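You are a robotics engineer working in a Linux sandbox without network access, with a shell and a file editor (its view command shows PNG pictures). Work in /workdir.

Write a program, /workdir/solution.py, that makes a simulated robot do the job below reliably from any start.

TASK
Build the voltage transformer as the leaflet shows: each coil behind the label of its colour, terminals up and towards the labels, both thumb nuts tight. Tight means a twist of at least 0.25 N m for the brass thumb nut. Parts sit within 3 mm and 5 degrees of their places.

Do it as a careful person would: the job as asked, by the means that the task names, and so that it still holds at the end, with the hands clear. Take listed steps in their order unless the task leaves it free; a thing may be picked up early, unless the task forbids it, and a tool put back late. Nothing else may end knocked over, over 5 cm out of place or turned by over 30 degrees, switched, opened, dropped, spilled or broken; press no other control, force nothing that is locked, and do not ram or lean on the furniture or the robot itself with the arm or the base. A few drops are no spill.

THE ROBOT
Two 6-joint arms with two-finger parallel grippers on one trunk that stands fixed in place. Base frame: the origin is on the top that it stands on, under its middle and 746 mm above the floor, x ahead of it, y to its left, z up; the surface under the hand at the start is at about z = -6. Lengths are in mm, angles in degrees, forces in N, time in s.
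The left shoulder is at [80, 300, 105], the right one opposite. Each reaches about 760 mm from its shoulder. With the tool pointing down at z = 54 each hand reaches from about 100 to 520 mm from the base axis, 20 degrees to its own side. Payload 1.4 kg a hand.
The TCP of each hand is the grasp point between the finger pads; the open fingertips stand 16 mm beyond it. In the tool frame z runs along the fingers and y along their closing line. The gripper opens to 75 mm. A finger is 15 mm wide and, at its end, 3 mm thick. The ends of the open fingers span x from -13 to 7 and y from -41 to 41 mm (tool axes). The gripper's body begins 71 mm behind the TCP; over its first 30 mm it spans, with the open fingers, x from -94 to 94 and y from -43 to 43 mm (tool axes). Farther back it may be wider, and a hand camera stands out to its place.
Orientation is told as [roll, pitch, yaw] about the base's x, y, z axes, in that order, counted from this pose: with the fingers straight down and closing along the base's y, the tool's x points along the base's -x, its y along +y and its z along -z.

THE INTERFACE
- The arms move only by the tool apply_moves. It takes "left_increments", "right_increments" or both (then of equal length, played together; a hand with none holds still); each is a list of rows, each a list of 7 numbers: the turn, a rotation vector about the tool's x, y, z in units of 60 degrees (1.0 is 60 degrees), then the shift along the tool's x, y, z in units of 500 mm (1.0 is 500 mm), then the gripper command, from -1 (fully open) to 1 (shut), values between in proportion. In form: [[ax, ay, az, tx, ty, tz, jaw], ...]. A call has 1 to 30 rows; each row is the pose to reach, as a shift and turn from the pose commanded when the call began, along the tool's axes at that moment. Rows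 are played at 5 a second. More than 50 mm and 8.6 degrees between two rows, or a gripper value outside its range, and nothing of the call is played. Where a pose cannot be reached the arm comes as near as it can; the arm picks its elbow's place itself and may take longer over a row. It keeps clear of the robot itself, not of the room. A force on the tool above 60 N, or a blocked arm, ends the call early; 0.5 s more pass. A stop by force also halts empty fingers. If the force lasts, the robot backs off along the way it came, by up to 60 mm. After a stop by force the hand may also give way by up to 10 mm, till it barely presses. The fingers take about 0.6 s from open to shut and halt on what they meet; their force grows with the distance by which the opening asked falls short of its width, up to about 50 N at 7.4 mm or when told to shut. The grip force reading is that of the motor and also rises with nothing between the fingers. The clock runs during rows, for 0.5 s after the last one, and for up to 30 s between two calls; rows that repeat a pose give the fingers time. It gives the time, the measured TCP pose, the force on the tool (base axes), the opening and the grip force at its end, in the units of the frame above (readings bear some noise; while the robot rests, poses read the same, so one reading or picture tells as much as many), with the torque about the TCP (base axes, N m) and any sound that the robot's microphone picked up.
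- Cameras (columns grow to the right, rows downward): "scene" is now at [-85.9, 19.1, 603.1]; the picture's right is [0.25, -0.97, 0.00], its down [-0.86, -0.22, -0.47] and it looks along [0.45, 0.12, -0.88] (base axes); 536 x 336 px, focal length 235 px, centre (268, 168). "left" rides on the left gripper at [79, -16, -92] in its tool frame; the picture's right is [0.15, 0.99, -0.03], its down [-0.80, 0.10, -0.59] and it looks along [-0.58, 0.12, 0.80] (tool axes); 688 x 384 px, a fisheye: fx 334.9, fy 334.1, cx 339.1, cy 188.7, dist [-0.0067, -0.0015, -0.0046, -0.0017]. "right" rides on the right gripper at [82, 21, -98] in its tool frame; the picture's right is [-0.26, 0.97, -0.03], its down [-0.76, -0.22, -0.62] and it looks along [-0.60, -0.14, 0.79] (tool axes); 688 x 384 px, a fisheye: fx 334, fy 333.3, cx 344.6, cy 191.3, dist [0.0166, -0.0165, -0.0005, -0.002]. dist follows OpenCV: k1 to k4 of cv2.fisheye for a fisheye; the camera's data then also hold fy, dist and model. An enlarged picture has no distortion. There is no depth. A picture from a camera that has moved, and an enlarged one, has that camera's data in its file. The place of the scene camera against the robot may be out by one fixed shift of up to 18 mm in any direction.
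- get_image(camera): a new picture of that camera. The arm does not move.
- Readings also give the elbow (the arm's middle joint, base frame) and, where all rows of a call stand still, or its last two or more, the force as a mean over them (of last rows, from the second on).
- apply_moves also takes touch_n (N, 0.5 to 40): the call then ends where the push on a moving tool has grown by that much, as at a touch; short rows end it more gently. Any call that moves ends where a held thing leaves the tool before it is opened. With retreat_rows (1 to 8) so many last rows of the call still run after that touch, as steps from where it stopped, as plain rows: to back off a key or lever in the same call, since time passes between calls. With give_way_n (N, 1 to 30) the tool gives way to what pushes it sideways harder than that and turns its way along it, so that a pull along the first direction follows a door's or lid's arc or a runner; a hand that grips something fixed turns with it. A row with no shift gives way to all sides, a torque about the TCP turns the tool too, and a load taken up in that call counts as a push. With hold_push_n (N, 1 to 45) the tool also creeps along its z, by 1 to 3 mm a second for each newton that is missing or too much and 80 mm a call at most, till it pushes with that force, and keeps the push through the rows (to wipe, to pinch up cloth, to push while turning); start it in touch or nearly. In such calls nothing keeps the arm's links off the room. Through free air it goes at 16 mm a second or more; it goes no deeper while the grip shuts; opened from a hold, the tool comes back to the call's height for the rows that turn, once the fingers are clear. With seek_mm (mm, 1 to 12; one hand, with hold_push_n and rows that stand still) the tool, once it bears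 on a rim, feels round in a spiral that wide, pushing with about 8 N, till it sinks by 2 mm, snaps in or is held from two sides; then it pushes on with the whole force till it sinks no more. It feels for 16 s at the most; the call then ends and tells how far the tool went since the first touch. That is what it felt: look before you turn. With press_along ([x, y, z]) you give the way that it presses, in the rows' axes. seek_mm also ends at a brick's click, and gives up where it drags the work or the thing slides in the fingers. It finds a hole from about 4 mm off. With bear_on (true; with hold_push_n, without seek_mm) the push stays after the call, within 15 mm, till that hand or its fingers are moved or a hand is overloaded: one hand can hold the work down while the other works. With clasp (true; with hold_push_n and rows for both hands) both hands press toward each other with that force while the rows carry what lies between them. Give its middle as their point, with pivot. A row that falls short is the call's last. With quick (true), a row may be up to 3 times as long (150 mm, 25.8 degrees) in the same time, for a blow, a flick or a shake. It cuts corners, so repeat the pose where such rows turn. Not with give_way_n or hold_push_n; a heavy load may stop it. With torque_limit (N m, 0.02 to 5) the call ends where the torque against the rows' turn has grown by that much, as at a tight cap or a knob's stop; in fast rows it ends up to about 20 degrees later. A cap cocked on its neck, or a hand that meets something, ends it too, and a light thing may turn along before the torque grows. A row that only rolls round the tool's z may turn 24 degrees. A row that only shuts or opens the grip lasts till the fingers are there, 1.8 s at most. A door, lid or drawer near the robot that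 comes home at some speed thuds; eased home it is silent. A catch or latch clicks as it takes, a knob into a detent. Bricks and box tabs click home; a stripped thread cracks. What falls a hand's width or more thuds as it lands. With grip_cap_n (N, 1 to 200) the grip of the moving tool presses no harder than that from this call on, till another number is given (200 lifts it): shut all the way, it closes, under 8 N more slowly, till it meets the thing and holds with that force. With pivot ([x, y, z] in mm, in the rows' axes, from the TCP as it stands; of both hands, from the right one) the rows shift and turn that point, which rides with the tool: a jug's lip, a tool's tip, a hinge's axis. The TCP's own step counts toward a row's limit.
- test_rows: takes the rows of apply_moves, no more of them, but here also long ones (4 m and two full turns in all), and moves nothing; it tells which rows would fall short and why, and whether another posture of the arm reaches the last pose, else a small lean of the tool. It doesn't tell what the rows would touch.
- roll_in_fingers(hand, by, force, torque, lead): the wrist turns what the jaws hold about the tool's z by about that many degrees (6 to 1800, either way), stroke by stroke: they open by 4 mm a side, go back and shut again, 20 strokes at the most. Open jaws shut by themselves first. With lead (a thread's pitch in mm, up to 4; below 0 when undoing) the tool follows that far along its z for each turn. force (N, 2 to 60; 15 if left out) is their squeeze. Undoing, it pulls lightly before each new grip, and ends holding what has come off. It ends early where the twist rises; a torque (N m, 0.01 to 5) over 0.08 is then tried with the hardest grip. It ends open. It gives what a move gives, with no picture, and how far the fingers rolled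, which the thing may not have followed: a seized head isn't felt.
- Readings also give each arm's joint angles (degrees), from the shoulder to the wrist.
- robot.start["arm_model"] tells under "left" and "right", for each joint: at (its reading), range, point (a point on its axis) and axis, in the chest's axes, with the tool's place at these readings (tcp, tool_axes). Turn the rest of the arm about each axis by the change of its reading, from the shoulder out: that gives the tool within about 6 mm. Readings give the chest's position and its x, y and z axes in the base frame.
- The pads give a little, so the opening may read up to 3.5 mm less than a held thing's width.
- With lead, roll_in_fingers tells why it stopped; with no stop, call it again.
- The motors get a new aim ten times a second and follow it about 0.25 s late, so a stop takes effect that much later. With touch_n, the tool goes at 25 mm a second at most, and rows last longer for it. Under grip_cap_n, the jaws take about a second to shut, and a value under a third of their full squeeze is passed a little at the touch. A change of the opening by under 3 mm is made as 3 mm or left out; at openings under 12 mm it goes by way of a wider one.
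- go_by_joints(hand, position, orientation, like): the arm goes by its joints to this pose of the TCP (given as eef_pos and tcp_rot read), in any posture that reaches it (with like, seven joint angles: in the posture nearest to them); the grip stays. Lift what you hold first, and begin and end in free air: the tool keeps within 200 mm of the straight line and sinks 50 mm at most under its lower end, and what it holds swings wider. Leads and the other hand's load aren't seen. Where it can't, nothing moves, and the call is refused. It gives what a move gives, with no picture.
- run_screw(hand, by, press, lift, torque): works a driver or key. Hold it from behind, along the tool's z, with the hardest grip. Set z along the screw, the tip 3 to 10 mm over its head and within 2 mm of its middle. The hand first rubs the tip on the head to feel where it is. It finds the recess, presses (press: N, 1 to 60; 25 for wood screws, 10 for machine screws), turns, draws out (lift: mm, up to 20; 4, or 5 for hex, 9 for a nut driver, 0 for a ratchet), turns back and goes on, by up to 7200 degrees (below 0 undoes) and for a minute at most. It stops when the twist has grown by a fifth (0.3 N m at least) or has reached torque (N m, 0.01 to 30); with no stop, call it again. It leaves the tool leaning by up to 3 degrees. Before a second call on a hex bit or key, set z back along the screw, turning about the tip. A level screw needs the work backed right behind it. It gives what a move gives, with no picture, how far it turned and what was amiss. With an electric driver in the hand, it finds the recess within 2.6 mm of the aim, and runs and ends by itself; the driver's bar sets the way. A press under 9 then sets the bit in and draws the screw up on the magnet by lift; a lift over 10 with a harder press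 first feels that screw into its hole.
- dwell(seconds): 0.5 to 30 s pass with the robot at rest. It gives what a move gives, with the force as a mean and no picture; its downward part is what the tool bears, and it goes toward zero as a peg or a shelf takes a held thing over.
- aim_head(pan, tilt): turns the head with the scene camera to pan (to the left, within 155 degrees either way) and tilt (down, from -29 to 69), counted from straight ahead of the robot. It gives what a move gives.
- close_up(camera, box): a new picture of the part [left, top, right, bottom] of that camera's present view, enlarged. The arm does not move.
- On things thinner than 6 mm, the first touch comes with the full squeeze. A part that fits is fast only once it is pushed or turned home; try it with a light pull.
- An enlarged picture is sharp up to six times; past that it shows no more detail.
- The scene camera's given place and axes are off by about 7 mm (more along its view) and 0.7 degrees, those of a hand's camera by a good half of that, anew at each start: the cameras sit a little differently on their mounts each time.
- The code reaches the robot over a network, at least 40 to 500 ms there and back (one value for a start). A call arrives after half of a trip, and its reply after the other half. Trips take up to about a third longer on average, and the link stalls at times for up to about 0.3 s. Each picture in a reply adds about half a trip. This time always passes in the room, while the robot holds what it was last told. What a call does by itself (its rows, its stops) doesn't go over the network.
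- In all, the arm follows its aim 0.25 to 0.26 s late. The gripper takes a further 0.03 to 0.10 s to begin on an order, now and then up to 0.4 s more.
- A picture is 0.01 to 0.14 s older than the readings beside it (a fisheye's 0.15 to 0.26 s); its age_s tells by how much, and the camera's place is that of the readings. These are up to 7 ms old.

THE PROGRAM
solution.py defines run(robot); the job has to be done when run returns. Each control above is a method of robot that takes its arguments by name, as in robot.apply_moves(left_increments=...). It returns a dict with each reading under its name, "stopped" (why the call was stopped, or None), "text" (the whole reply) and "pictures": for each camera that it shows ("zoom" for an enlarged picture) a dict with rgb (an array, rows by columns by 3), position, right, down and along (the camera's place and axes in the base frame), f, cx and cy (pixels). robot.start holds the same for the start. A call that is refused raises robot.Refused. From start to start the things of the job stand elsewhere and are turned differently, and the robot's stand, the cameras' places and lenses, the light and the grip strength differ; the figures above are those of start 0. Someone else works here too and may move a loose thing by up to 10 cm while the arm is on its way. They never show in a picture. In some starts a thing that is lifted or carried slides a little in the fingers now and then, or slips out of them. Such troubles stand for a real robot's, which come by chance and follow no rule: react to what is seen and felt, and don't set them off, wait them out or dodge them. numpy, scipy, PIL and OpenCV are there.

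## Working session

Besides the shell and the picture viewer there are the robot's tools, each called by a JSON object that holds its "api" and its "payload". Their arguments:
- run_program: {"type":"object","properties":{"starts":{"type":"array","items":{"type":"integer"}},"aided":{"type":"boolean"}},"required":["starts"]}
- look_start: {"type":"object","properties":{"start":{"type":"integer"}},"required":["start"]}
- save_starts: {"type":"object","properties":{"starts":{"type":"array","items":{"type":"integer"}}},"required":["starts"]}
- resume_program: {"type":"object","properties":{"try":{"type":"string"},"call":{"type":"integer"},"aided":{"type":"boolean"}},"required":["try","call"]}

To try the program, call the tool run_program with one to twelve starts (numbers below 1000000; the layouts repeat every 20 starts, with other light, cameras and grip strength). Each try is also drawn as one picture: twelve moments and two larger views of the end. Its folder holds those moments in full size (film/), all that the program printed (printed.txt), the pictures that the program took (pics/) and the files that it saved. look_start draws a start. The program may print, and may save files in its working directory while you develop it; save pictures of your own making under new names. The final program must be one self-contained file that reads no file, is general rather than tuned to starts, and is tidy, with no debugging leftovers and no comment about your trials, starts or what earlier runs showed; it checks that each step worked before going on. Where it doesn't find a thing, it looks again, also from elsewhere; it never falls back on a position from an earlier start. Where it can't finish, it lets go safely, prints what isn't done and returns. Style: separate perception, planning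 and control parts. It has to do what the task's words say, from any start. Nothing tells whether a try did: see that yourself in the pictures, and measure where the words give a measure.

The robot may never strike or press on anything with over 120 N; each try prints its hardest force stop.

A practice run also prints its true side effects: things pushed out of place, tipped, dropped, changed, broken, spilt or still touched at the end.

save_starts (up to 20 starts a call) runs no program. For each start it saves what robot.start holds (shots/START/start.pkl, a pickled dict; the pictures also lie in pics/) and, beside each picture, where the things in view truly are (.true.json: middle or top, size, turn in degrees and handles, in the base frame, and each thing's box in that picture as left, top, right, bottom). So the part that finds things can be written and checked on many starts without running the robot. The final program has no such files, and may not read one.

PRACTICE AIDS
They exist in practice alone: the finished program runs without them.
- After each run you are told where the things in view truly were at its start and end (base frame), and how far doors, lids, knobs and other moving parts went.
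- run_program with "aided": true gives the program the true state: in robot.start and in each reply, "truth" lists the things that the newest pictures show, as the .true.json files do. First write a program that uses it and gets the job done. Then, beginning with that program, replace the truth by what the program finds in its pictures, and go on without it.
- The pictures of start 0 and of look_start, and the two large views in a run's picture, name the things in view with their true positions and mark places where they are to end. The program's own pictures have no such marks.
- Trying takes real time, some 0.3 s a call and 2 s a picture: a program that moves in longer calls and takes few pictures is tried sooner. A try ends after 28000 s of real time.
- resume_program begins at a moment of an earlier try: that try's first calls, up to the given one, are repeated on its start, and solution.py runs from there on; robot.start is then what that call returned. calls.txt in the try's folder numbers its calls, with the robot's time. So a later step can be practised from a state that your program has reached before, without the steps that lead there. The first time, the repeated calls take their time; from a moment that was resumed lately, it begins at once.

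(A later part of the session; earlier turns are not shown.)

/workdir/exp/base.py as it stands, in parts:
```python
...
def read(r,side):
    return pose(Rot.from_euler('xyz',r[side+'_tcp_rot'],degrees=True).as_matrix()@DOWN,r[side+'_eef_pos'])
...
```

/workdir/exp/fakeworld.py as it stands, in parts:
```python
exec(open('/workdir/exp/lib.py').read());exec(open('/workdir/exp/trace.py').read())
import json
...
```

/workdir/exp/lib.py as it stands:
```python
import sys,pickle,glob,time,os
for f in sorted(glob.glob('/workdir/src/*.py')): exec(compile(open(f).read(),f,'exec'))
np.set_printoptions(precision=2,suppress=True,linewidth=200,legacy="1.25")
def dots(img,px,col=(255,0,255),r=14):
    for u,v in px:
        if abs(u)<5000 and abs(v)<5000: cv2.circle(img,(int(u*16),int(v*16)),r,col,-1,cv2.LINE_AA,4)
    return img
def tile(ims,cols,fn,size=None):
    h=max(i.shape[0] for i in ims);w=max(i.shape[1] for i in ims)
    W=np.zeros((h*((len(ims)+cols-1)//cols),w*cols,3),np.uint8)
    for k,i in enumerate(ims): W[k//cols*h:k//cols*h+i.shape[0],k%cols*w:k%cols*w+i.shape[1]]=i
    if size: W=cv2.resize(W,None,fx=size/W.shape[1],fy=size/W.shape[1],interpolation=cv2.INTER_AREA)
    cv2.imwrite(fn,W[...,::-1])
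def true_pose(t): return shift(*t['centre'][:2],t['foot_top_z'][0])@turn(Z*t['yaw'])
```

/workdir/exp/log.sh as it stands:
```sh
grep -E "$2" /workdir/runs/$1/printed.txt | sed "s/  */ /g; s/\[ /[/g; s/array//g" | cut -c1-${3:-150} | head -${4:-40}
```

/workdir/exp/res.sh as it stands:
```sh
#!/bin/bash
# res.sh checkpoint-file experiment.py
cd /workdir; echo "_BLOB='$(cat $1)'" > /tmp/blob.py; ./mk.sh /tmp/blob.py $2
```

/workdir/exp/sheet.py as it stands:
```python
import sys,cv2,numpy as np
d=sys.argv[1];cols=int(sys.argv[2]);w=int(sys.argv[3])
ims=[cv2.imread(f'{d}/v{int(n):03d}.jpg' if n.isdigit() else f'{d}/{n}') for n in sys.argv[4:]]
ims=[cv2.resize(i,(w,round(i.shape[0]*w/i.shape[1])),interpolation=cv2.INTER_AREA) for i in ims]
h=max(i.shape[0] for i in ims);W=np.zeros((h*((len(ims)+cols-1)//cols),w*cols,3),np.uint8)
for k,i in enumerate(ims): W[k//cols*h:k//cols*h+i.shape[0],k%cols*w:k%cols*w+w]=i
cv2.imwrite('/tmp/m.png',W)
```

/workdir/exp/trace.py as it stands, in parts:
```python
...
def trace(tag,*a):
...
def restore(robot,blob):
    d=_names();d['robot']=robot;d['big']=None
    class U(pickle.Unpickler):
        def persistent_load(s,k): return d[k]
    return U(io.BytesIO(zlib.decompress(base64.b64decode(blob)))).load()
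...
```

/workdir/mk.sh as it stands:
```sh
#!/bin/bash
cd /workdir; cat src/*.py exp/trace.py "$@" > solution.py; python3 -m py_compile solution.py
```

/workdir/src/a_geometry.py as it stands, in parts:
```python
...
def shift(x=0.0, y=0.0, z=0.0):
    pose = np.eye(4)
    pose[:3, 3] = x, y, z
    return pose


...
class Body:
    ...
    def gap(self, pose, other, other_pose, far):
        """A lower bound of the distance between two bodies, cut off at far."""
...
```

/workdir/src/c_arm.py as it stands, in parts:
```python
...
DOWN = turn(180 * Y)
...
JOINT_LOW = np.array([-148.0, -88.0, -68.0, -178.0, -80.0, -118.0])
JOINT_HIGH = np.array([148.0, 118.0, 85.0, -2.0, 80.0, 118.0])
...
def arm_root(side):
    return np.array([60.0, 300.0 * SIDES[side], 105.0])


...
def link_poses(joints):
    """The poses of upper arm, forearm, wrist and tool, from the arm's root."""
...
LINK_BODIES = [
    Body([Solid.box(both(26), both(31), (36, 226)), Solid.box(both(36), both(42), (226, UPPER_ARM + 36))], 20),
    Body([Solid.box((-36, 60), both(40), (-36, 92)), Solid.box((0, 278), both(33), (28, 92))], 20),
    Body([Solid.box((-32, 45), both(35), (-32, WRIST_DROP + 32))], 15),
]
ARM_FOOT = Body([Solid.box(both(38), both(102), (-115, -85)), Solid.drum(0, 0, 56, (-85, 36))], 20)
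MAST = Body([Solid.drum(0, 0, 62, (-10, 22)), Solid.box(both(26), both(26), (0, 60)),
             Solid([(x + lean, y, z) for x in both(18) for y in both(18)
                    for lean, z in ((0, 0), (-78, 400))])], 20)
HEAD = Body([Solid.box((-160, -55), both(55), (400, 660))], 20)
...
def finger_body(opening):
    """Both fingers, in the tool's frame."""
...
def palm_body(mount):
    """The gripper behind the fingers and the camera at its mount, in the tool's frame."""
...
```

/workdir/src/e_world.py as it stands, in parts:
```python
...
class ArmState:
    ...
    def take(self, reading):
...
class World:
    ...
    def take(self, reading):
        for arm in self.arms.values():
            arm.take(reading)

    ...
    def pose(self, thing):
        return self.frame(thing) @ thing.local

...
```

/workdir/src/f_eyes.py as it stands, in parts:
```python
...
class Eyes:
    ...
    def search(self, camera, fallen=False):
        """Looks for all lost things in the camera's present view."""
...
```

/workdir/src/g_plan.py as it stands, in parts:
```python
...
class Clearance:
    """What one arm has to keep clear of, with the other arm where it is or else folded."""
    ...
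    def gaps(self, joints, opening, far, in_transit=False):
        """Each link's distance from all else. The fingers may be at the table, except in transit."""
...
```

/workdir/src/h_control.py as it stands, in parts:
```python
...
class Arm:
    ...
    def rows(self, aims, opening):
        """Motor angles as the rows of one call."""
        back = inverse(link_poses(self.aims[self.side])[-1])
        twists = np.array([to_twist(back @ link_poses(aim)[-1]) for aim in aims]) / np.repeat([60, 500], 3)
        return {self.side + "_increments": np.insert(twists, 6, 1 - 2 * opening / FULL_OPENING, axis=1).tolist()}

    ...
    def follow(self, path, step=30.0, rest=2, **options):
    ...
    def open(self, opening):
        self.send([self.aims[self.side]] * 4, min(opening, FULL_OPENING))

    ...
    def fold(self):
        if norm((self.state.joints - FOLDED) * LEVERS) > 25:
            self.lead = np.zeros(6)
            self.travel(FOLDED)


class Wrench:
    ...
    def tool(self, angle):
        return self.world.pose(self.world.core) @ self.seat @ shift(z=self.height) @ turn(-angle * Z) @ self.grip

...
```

{"api": "resume_program", "payload": {"try": "024_start16", "call": 320, "aided": true}}

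```text
start 16: the program ran to its end; ended at 538 s after 605 calls; force stops 0; side effects: none; picture: runs/029_start16/film.png
truly, at the start (base frame, mm): transformer core middle [398.0, 171.0, 65.0], turned -77.0 degrees; pressboard collar middle [253.0, 10.0, -5.0], turned 4.0 degrees; red coil middle [604.0, 186.0, 21.0], turned -30.0 degrees; pressboard collar middle [368.0, 3.0, -5.0], turned 111.0 degrees; blue coil middle [189.0, 165.0, 21.0], turned -116.0 degrees; iron yoke middle [-6.0, 158.0, 3.0], turned -30.0 degrees; clamp bar middle [448.0, -28.0, -5.0], turned -127.0 degrees; brass thumb nut middle [37.0, 75.0, -3.0], turned 6.0 degrees; brass thumb nut middle [778.0, 289.0, -3.0], turned 28.0 degrees; transformer leaflet middle [356.0, 406.0, 123.0], turned 13.0 degrees
truly, at the end (base frame, mm): transformer core middle [398.0, 171.0, 65.0], turned -77.0 degrees; pressboard collar middle [391.0, 206.0, 34.0], turned -77.0 degrees; red coil middle [390.0, 205.0, 69.0], turned -77.0 degrees; pressboard collar middle [406.0, 137.0, 34.0], turned 102.0 degrees; blue coil middle [406.0, 137.0, 69.0], turned -77.0 degrees; iron yoke middle [-6.0, 158.0, 3.0], turned -30.0 degrees; clamp bar middle [448.0, -28.0, -5.0], turned -127.0 degrees; brass thumb nut middle [37.0, 75.0, -3.0], turned 6.0 degrees; brass thumb nut middle [778.0, 289.0, -3.0], turned 28.0 degrees; transformer leaflet middle [356.0, 406.0, 123.0], turned 13.0 degrees
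                                                                                                                                                                                                                                                                                                                                                                                                                                                                                                                                                                                                                                                                                                                                                                                                                                                                                                                                                                                                                                                                                                                                                                                                                                                                                                                                                                                                                                                                                                                                                                                                                                                                                                                                                                                                                                                                                                                                                                                                                                                                                                                                                                                                                                                                                                                                                                                                                                                                                                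                                                                                                  .
```

```bash
cd /workdir && cat > /tmp/g.py <<'E'
exec(open('/workdir/exp/lib.py').read())
import pickle,collections
np.set_printoptions(precision=0,suppress=True,linewidth=200)
out,M=pickle.load(open('/workdir/runs/029_start16/guard.bin','rb'))
print(len(out),collections.Counter(re.sub(r'[-\d., ]+',' ',t)[:75] for *_,t in out).most_common(6))
D=[]
for actual,side,J,t in out:
    m=re.search(r"\(row (\d+): the arm would meet",t)
    if not m or int(m[1])<=10: continue
    i=int(m[1])-10; D.append((actual,side,(J[i]+J[i-1])/2))
pickle.dump((D,M),open('/tmp/guardD.bin','wb'))
R=collections.defaultdict(list)
for actual,side,j in D:
    P=shift(*arm_root(side))@link_poses(j)
    B={'fore':(LINK_BODIES[1],P[1]),'wrist':(LINK_BODIES[2],P[2]),'palm':(palm_body(M[side]),P[3]),'fing':(finger_body(75),P[3])}
    O={'mast':(MAST,np.eye(4)),'foot':(ARM_FOOT,shift(*arm_root(side))),'head':(HEAD,np.eye(4))}
    g={(a,b):x[0].gap(x[1],*y,80) for a,x in B.items() for b,y in O.items()}
    g['palm','upper']=B['palm'][0].gap(P[3],LINK_BODIES[0],P[0],80)
    k=min(g,key=g.get);R[actual,k].append(g[k])
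for k,v in sorted(R.items()): print(k,len(v),np.percentile(v,[0,10,25,50,75,90,100]))
E
OMP_NUM_THREADS=1 python3 /tmp/g.py
```

```text
600 [('every row is in reach', 178), ('left hand would fall short: row (row : joint at its end ( is at the shoulde', 174), ("left hand would fall short: row (row : the arm would meet the robot's body;", 133), ('right hand would fall short: row (row : joint at its end ( is at the should', 62), ("right hand would fall short: row (row : the arm would meet the robot's body", 52), ('left hand would fall short: row (row : the arm would meet the other arm; sh', 1)]
(0, ('fing', 'foot')) 5 [-12. -11.  -8.   3.  13.  14.  14.]
(0, ('fing', 'mast')) 2 [-5. -2.  1.  7. 13. 16. 19.]
(0, ('palm', 'foot')) 12 [-11.  -6.  -6.  -1.   3.   4.   7.]
(0, ('palm', 'mast')) 1 [6. 6. 6. 6. 6. 6. 6.]
(0, ('wrist', 'foot')) 2 [-7. -7. -7. -6. -6. -5. -5.]
(75, ('fing', 'foot')) 60 [-7.  2.  7. 12. 16. 22. 34.]
(75, ('fing', 'mast')) 36 [-13.  -3.   1.   7.  15.  19.  26.]
(75, ('fore', 'mast')) 1 [-2. -2. -2. -2. -2. -2. -2.]
(75, ('palm', 'foot')) 43 [-7. -5. -2.  2.  9. 17. 28.]
(75, ('palm', 'mast')) 8 [-8. -6.  1.  5. 10. 15. 24.]
(75, ('wrist', 'foot')) 2 [-3. -2. -0.  3.  6.  7.  9.]
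(75, ('wrist', 'mast')) 2 [ 3.  4.  5.  8. 11. 12. 13.]
```

```bash
cd /workdir && cat > exp/t12.py <<'E'
def _run(robot):
    f,kind,seat=restore(robot,_BLOB)
    w=f.world
    for a in f.arms.values(): a.fold()
    print('R',[j['range'] for j in robot.start['arm_model']['right']['joints']] if 'arm_model' in robot.start else '')
    a=f.arms['right'];mid=np.array([0,10,-10,-60,0,0.])
    for j in range(1,6):
      for lim,sg in ((JOINT_LOW[j],-1),(JOINT_HIGH[j],1)):
        J=np.tile(mid,(18,1));J[:,j]=lim+sg*np.arange(-7,11)
        aims=np.vstack([np.linspace(a.aims['right'],J[0],13)[:-1],J])
        t=robot.test_rows(**a.rows(aims,75))['text'];m=re.search(r'\(row (\d+)(.*)',t)
        print('L',j,lim,(aims[int(m[1])-1,j].round(),m[2][:90]) if m else t[:50])
    def err(): return (a.aims['right']-a.state.motors)
    a.follow([np.array([10,0,0,-30,10,20.])]);print('G0',err(),a.reading['time_s'])
    for d in (0,1,3,-3):
        aim=a.aims['right']+d
        T=shift(*arm_root('right'))@link_poses(aim)[-1]
        r=robot.go_by_joints(hand='right',position=T[:3,3].tolist(),orientation=Rotation.from_matrix((T@DOWN)[:3,:3]).as_euler('xyz',degrees=True).tolist(),like=a.reading['right_joint angles'])
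        w.take(r);a.aims['right']=aim;print('G',d,err(),r['time_s'],r['text'].split('\n')[0][:80],r['text'].split('\n')[-1][:80])
        a.open(75);print('G after',err())
E
exp/res.sh runs/024_start16/cp_320_fit.bin exp/t12.py; grep -B4 "NOTE 701" runs/024_start15/printed.txt | cut -c1-170;  grep -B3 "NOTE 562" runs/024_start12/printed.txt | cut -c1-170; python3 -c "
import pickle;m=pickle.load(open('shots/0/start.pkl','rb'))['arm_model']['right'];print(str(m)[:100]);print([j['range'] for j in m['joints']])"
```

```text
  [412] follow core left sup 0.84 n 579 col 0.21 d [ 0.07  0.1  -0.01 -0.06  0.34 -0.18]
      miss [ 0.07  0.1  -0.01 -0.06  0.34 -0.18] chi 0
  [413] inspect thumb nut left sup 0.98 n 100 col 0.98 d [0.02 0.05 0.   0.11 0.05 0.01]
1778s screw [-0.06  0.16  0.28] [ 0.33 -0.54  0.27]
NOTE 701 left hand out of reach, approached as far as the arm can: row 1 (row 1: the arm can't take that pose from this posture; short by 0.0 mm and 3.0 degrees)
      miss [-0.03  0.03  0.09 -0.26  0.04 -0.17] chi 0
  [334] inspect yoke right sup 1.00 n 38 col 0.90 d [ 0.03 -0.09 -0.1   0.23 -0.14  0.01]
843s lower [ 0.32 -0.09 -0.1   0.57 -0.83  2.45] goal -1.5 lag [ 0.43  0.28 -3.67] [5.2, 5.7, -0.4]
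NOTE 562 right hand out of reach, approached as far as the arm can: row 1 (row 1: the arm can't take that pose from this posture; short by 0.0 mm and 4.0 degrees)
{'at': [0.24, -2.36, 0.0, 107.58, 45.63, 90.54, 0.81], 'range': [[-148.0, 173.0], [-88.0, 118.0], [0Traceback (most recent call last):
  File "<string>", line 2, in <module>
    import pickle;m=pickle.load(open('shots/0/start.pkl','rb'))['arm_model']['right'];print(str(m)[:100]);print([j['range'] for j in m['joints']])
                                                                                                                                     ~^^^^^^^^^^
KeyError: 'joints'
```

{"api": "resume_program", "payload": {"try": "024_start16", "call": 320, "aided": true}}

```text
start 16: the program ran to its end; ended at 392 s after 1 calls; force stops 0; side effects: none; picture: runs/030_start16/film.png
truly, at the start (base frame, mm): transformer core middle [398.0, 171.0, 65.0], turned -77.0 degrees; pressboard collar middle [253.0, 10.0, -5.0], turned 4.0 degrees; red coil middle [604.0, 186.0, 21.0], turned -30.0 degrees; pressboard collar middle [368.0, 3.0, -5.0], turned 111.0 degrees; blue coil middle [189.0, 165.0, 21.0], turned -116.0 degrees; iron yoke middle [-6.0, 158.0, 3.0], turned -30.0 degrees; clamp bar middle [448.0, -28.0, -5.0], turned -127.0 degrees; brass thumb nut middle [37.0, 75.0, -3.0], turned 6.0 degrees; brass thumb nut middle [778.0, 289.0, -3.0], turned 28.0 degrees; transformer leaflet middle [356.0, 406.0, 123.0], turned 13.0 degrees
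truly, at the end (base frame, mm): transformer core middle [398.0, 171.0, 65.0], turned -77.0 degrees; pressboard collar middle [391.0, 206.0, 34.0], turned -77.0 degrees; red coil middle [390.0, 205.0, 69.0], turned -77.0 degrees; pressboard collar middle [406.0, 137.0, 34.0], turned 102.0 degrees; blue coil middle [406.0, 137.0, 69.0], turned -77.0 degrees; iron yoke middle [-6.0, 158.0, 3.0], turned -30.0 degrees; clamp bar middle [448.0, -28.0, -5.0], turned -127.0 degrees; brass thumb nut middle [37.0, 75.0, -3.0], turned 6.0 degrees; brass thumb nut middle [778.0, 289.0, -3.0], turned 28.0 degrees; transformer leaflet middle [356.0, 406.0, 123.0], turned 13.0 degrees
                                                                                                                                                                                                                                                                                                                                                                                                                                                                                                                                                                                                                                                                                                                                                                                                                                                                                                                                                                                                                                                                                                                                                                                                                                                                                                                                                                                                                                                                                                                                                                                                                                                                                                                                                                                     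                                                                                                                                                                                                                                                                                                                                                                                                                                                                                                                                                                                                                                                                                                                                                                                                   .
EXCEPTION
```

```bash
cd /workdir && exp/log.sh 030_start16 "^[RLG]|Error|Refused" 220
```

```text
KeyError: 'joints'
```

```bash
cd /workdir && sed -i "s/print('R',.*/print('R',robot.start['arm_model']['right']['range'],robot.start['arm_model']['left']['range'])/" exp/t12.py && exp/res.sh runs/024_start16/cp_320_fit.bin exp/t12.py
```

```text
(no output)
```

{"api": "resume_program", "payload": {"try": "024_start16", "call": 320, "aided": true}}

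```text
start 16: the program ran to its end; ended at 407 s after 20 calls; force stops 0; side effects: none; picture: runs/031_start16/film.png
truly, at the start (base frame, mm): transformer core middle [398.0, 171.0, 65.0], turned -77.0 degrees; pressboard collar middle [253.0, 10.0, -5.0], turned 4.0 degrees; red coil middle [604.0, 186.0, 21.0], turned -30.0 degrees; pressboard collar middle [368.0, 3.0, -5.0], turned 111.0 degrees; blue coil middle [189.0, 165.0, 21.0], turned -116.0 degrees; iron yoke middle [-6.0, 158.0, 3.0], turned -30.0 degrees; clamp bar middle [448.0, -28.0, -5.0], turned -127.0 degrees; brass thumb nut middle [37.0, 75.0, -3.0], turned 6.0 degrees; brass thumb nut middle [778.0, 289.0, -3.0], turned 28.0 degrees; transformer leaflet middle [356.0, 406.0, 123.0], turned 13.0 degrees
truly, at the end (base frame, mm): transformer core middle [398.0, 171.0, 65.0], turned -77.0 degrees; pressboard collar middle [391.0, 206.0, 34.0], turned -77.0 degrees; red coil middle [390.0, 205.0, 69.0], turned -77.0 degrees; pressboard collar middle [406.0, 137.0, 34.0], turned 102.0 degrees; blue coil middle [406.0, 137.0, 69.0], turned -77.0 degrees; iron yoke middle [-6.0, 158.0, 3.0], turned -30.0 degrees; clamp bar middle [448.0, -28.0, -5.0], turned -127.0 degrees; brass thumb nut middle [37.0, 75.0, -3.0], turned 6.0 degrees; brass thumb nut middle [778.0, 289.0, -3.0], turned 28.0 degrees; transformer leaflet middle [356.0, 406.0, 123.0], turned 13.0 degrees
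                                                                                                                                                                                                                                                                                                                                                                                                                                                                                                                                                                                                                                                                                                                                                                                                                                                                                                                                                                                                                                                                                                                                                                                                                                                                                                                                                                                                                                                                                                                                                                                                                                                                                                                                                                                                                                                                                                                                                                                                                                                                                                                                                                                                                                                                                                                                                                                                                                                                                                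                                                                                                  .
```

```bash
cd /workdir && exp/log.sh 031_start16 "^[RLG]|Error|Refused" 260
```

```text
R [[-148.0, 173.0], [-88.0, 118.0], [0.0, 0.0], [2.0, 175.0], [-88.0, 88.0], [2.0, 178.0], [-118.0, 118.0]] [[-148.0, 173.0], [-88.0, 118.0], [0.0, 0.0], [2.0, 175.0], [-88.0, 88.0], [2.0, 178.0], [-118.0, 118.0]]
L 1 -88.0 (-89.0, ': joint 2 at its end (1 is at the shoulder); short by 6.0 mm and 1.0 degrees; no clear pos')
L 1 118.0 (119.0, ': joint 2 at its end (1 is at the shoulder); short by 8.0 mm and 1.0 degrees; no clear pos')
L 2 -68.0 every row is in reach
L 2 85.0 (57.0, ": the arm would meet the robot's body; short by 41.0 mm and 6.0 degrees; no clear posture ")
L 3 -178.0 (-179.0, ': joint 4 at its end (1 is at the shoulder); short by 3.0 mm and 1.0 degrees; no clear pos')
L 3 -2.0 (-1.0, ': joint 4 at its end (1 is at the shoulder); short by 4.0 mm and 1.0 degrees; no clear pos')
L 4 -80.0 (-90.0, ': joint 5 at its end (1 is at the shoulder); short by 5.0 mm and 2.0 degrees; no clear pos')
L 4 80.0 (90.0, ': joint 5 at its end (1 is at the shoulder); short by 5.0 mm and 2.0 degrees; no clear pos')
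L 5 -118.0 (-121.0, ': joint 6 at its end (1 is at the shoulder); short by 3.0 mm and 3.0 degrees; no clear pos')
L 5 118.0 (121.0, ': joint 6 at its end (1 is at the shoulder); short by 2.0 mm and 3.0 degrees; no clear pos')
G0 [0.05 0.23 -0.03 -0.61 0.35 0.55] 396.7
G 0 [0.19 -0.02 -0. -0.65 0.25 0.38] 397.6 time_s: 397.6 stops so far: 1
G after [-0.01 -0.01 -0.01 -0.65 0.24 0.38]
G 1 [-0.01 0.14 0.23 0.38 0.76 0.79] 400.2 time_s: 400.2 stops so far: 1
G after [0.03 0.1 0.23 0.23 0.52 0.46]
G 3 [0.25 0.05 0.26 0.68 0.67 0.86] 402.7 time_s: 402.7 stops so far: 1
G after [0.16 0.1 0.03 0.42 0.27 0.3 ]
G -3 [-0.11 -0.32 -0.11 -0.83 -0.77 -0.75] 405.1 time_s: 405.1 stops so far: 1
G after [-0.03 -0.25 -0.14 -0.52 -0.44 -0.31]
```

```bash
cd /workdir && exp/log.sh 024_start14 "Setback|SLIP|NOTE|drag|route (cl|th)" 250 40 | tail -n +9 | grep -v "^5[89]"; echo; awk '/route red coil/{p=1} p' runs/024_start5/printed.txt | grep -v "scene\|miss" | sed 's/  */ /g; s/\[ /[/g; s/array//g' | cut -c1-130 | head -48
```

```text
Setback with the clamp bar: the clamp bar isn't where it was
639s route clamp bar 2.2 5 [('right', ([224., -346.]), 30, 0.7, 0), ('right', ([376., 44.]), 30, 1.5, 0)]
NOTE 382 stops so far: 1, the hardest at 74 N | stopped in row 7 (right hand): the force on the tool passed its limit at 74 N (the readings are from after the stop); the commanded pose is now the measured one
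NOTE 383 stops so far: 1, the hardest at 74 N
Setback with the clamp bar: stopped in row 7 (right hand): the force on the tool passed its limit at 74 N (the readings are from after the stop); the commanded pose is now the measured one
NOTE 384 stops so far: 1, the hardest at 74 N
661s route clamp bar 3.7 6 [('right', ([224., -346.]), 24, 2.0, 0), ('right', ([376., 44.]), 24, 1.7, 0)]
NOTE 390 stops so far: 1, the hardest at 74 N
NOTE 392 stops so far: 1, the hardest at 74 N
NOTE 394 stops so far: 1, the hardest at 74 N
NOTE 396 stops so far: 1, the hardest at 74 N
NOTE 397 stops so far: 1, the hardest at 74 N
NOTE 398 stops so far: 1, the hardest at 74 N
NOTE 399 stops so far: 1, the hardest at 74 N
NOTE 400 stops so far: 1, the hardest at 74 N
679s route clamp bar 1.7 1 [('right', ([376., 44.]), 24, 1.7, 0)]
NOTE 403 stops so far: 1, the hardest at 74 N
NOTE 404 stops so far: 1, the hardest at 74 N
NOTE 407 stops so far: 1, the hardest at 74 N
NOTE 410 stops so far: 1, the hardest at 74 N
NOTE 412 stops so far: 1, the hardest at 74 N
NOTE 414 stops so far: 1, the hardest at 74 N
NOTE 416 stops so far: 1, the hardest at 74 N
NOTE 418 stops so far: 1, the hardest at 74 N
NOTE 420 stops so far: 1, the hardest at 74 N
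NOTE 422 stops so far: 1, the hardest at 74 N
NOTE 423 stops so far: 1, the hardest at 74 N

348s route red coil 3.7 44 [('right', ([568., -282.]), 36, 2.2, 0), ('right', ([160., -40.]), 36, 0.3, 0), ('left', ([160., -40.])
 [198] follow red coil right sup 0.99 n 153 col 0.92 d [0.17 0.15 -0.18 0.1 0.13 0.03]
 [199] follow red coil right sup 0.99 n 211 col 0.76 d [-0.08 -0.08 -0.13 0.25 0.38 -0.55]
 [200] follow red coil right sup 0.95 n 207 col 0.65 d [-0.09 0.04 0.06 0.11 -0.15 -0.13]
360s width 55.7 29.6
 [201] inspect red coil right sup 0.96 n 168 col 0.60 d [0.14 0.08 0.03 -0.46 -0.01 0.57]
365s route red coil 1.3 35 [('right', ([160., -40.]), 36, 0.1, 0), ('left', ([160., -40.]), 48, 0.5, 0), ('left', ([392., -163.]),
 [202] follow yoke right sup 0.98 n 143 col 0.66 d [-0.2 0.5 0.52 -1.92 1.17 -0.36]
 [203] inspect red coil right sup 0.94 n 179 col 0.65 d [-0.29 3.22 -0.14 -1.8 -0.17 -0.79]
 [204] follow red coil right sup 0.98 n 204 col 0.80 d [-0.14 -0.1 0.33 2.37 -1.34 -0.11]
392s route red coil 1.2 9 [('left', ([158., -42.]), 48, 0.6, 0), ('left', ([392., -162.]), 48, 0.6, 0)]
 [205] follow red coil left sup 0.98 n 145 col 0.74 d [0.38 0.29 -0.19 2.54 1.16 -0.9 ]
 [206] follow red coil left sup 0.99 n 147 col 0.61 d [0.02 0.19 0. -0.95 -0.28 -0.46]
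 [207] follow red coil left sup 0.96 n 114 col 0.29 d [-0.28 -0.08 -0.14 -0.83 0.64 0.78]
406s width 55.7 29.8
 [208] inspect red coil left sup 0.99 n 84 col 0.37 d [-0.04 0.35 -0.21 1.54 0.19 0.51]
411s route red coil 0.2 1 [('left', ([392., -162.]), 48, 0.2, 0)]
 [209] inspect red coil left sup 1.00 n 84 col 0.38 d [0.13 -1.29 0.04 0.08 -0.22 0.58]
Setback with the red coil: the hand's camera can't see the core
429s route red coil 1.8 1 [('left', ([392., -162.]), 47, 1.8, 0)]
 [215] inspect red coil left sup 0.85 n 138 col 0.61 d [2.32 -4.56 0.09 -0.88 0.38 -1.54]
 [216] follow core left sup 0.86 n 219 col 0.31 d [-0.3 0.57 -0.29 0.45 -4.99 -2.94]
 [217] inspect red coil left sup 0.87 n 143 col 0.56 d [1.12 -1.94 0.56 2.73 1.65 -0.66]
 [218] inspect red coil left sup 0.88 n 139 col 0.49 d [0.17 0.18 -0.02 -0.07 0.43 -0.08]
453s lower [1.53 -0.97 0.28 2.23 5.78 74.99] goal 59.8 lag [-3.91 -3.5 -14.99] [3.8, -1.3, -2.3]
 [219] inspect red coil left sup 0.90 n 128 col 0.48 d [-0.04 0.29 -0.35 -0.24 0.64 0.02]
458s lower [1.01 -0.62 0.1 2.71 4.94 67.49] goal 60.4 lag [-4.22 -2.06 -6.87] [11.1, -12.0, 3.3]
 [220] inspect red coil left sup 0.90 n 128 col 0.48 d [0.04 0.14 -0.05 -0.14 0.05 0.03]
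462s lower [0.75 -0.62 0.3 3.57 3.66 62.74] goal 58.1 lag [-4.16 -0.8 -4.43] [10.3, -6.2, 1.8]
 [221] inspect red coil left sup 0.89 n 127 col 0.47 d [0.06 0.25 0.01 -0.23 0.09 0.04]
467s lower [0.52 -0.79 0.43 4.28 3.07 61.22] goal 56.7 lag [-4.66 -0.27 -4.37] [11.9, -8.2, 3.9]
 [222] inspect red coil left sup 0.90 n 127 col 0.47 d [0.14 0.57 -0.04 -0.51 0.14 0.07]
471s lower [0.39 -0.64 0.32 4.69 2.03 59.92] goal 56.2 lag [-4.62 0.82 -3.54] [13.1, -7.1, 5.6]
 [223] inspect red coil left sup 0.91 n 126 col 0.47 d [0.07 0.33 -0.03 -0.28 0.04 0.04]
476s lower [0.26 -0.62 0.26 4.62 1.83 59.52] goal 56.1 lag [-4.63 0.7 -3.33] [8.6, -1.4, 1.1]
 [224] inspect red coil left sup 0.90 n 125 col 0.46 d [0.13 0.49 -0.04 -0.45 0.13 0.07]
480s lower [0.12 -0.66 0.15 4.45 1.42 59.25] goal 56.1 lag [-4.02 1.14 -3.05] [3.8, 5.2, -2.5]
 [225] inspect red coil left sup 0.90 n 125 col 0.45 d [0.11 0.34 -0.02 -0.28 0.11 0.05]
484s lower [0.12 -0.73 0.19 4.23 1.23 59.18] goal 56.1 lag [-3.78 1. -3. ] [10.1, -2.8, 3.0]
 [226] inspect red coil left sup 0.90 n 125 col 0.44 d [0.13 0.46 -0.06 -0.42 0.14 0.04]
487s lower [0.01 -0.8 0.13 3.87 0.93 59.09] goal 56.1 lag [-3.35 1.01 -2.94] [13.2, -5.6, 5.1]
 [227] inspect red coil left sup 0.90 n 125 col 0.44 d [0.04 -0. 0.02 0.02 0.04 -0.01]
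492s lower [-0.2 -0.64 0.24 3.44 0.32 58.74] goal 56.1 lag [-2.88 1.07 -2.66] [11.2, -4.1, 4.0]
 [228] inspect red coil left sup 0.90 n 125 col 0.43 d [0.1 0.12 -0.05 -0.1 0.08 0.01]
497s lower [-0.32 -0.64 0.19 2.99 -1.07 58.51] goal 56.1 lag [-1.58 2.08 -2.44] [6.4, 4.0, -0.9]
 [229] inspect red coil left sup 0.90 n 125 col 0.43 d [0.02 0.04 0.02 -0.06 0.04 0.02]
500s lower [-0.3 -0.6 0.21 2.74 -1.31 58.52] goal 56.1 lag [-1.37 2.11 -2.44] [14.2, -6.4, 6.3]
 [230] inspect red coil left sup 0.90 n 125 col 0.46 d [0.19 -0.59 -0. 0.55 0.15 -0.16]
```

```bash
cd /workdir && grep -B3 "NOTE 382" runs/024_start14/printed.txt | cut -c1-150; sed -n 378,384p runs/024_start14/calls.txt | tr '\n' ';'; python3 exp/sheet.py runs/024_start5 3 500 209 215 216 218 222 230; cp /tmp/m.png /tmp/m1.png; cat > exp/t13.py <<'E'
exec(open('/workdir/exp/lib.py').read());exec(open('/workdir/exp/trace.py').read())
f,kind,seat=restore(None,open(sys.argv[1]).read());w=f.world
for s,a in w.arms.items(): print(s,a.joints,a.tool[:3,3],f.arms[s].aims[s],f.arms[s].wanted,Clearance(w,s).gaps(a.joints,a.opening,80,True))
print([(t.kind.name,w.pose(t)[:3,3].round()) for t in w.things if t.place])
E
python3 exp/t13.py $(ls runs/024_start14/cp_38*)
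```

```text
      miss [ 0.52  0.05 -0.01  0.28  1.07 -0.05] chi 0
  [249] follow clamp bar right sup 0.98 n 182 col 0.95 d [ 0.31  0.04  0.06 -0.    0.35  0.06]
      miss [ 0.31  0.04  0.06 -0.    0.35  0.06] chi 0
NOTE 382 stops so far: 1, the hardest at 74 N | stopped in row 7 (right hand): the force on the tool passed its limit at 74 N (the readings are from a
378 526.8 s apply_moves;379 527.2 s close_up;380 529.0 s apply_moves;381 529.4 s close_up;382 532.4 s apply_moves;383 534.5 s apply_moves;384 538.5 s apply_moves;left [ -0.5  -31.92  -5.79 -20.54  -0.03  -0.18] [260.73 298.69 368.67] [ -0.13 -32.07  -5.92 -18.27  -0.44   3.19] [  0.23 -32.1   -6.04 -17.66  -0.39   3.4 ] [80. 80. 80. 80. 80.]
right [-34.09 -24.    53.23 -26.58  31.94  84.47] [ 209.49 -336.82   42.42] [-34.56 -24.18  52.89 -29.63  33.59  88.4 ] [-34.56 -24.18  52.89 -29.63  33.59  88.4 ] [80.   80.   57.89 24.63 14.85]
[('leaflet', array([537., -78.,  -3.])), ('core', array([376.,  44.,  -3.])), ('thumb nut', array([ 89., -53.,  -3.])), ('thumb nut', array([604., 406.,  -3.])), ('clamp bar', array([ 224., -346.,   -3.]))]
```

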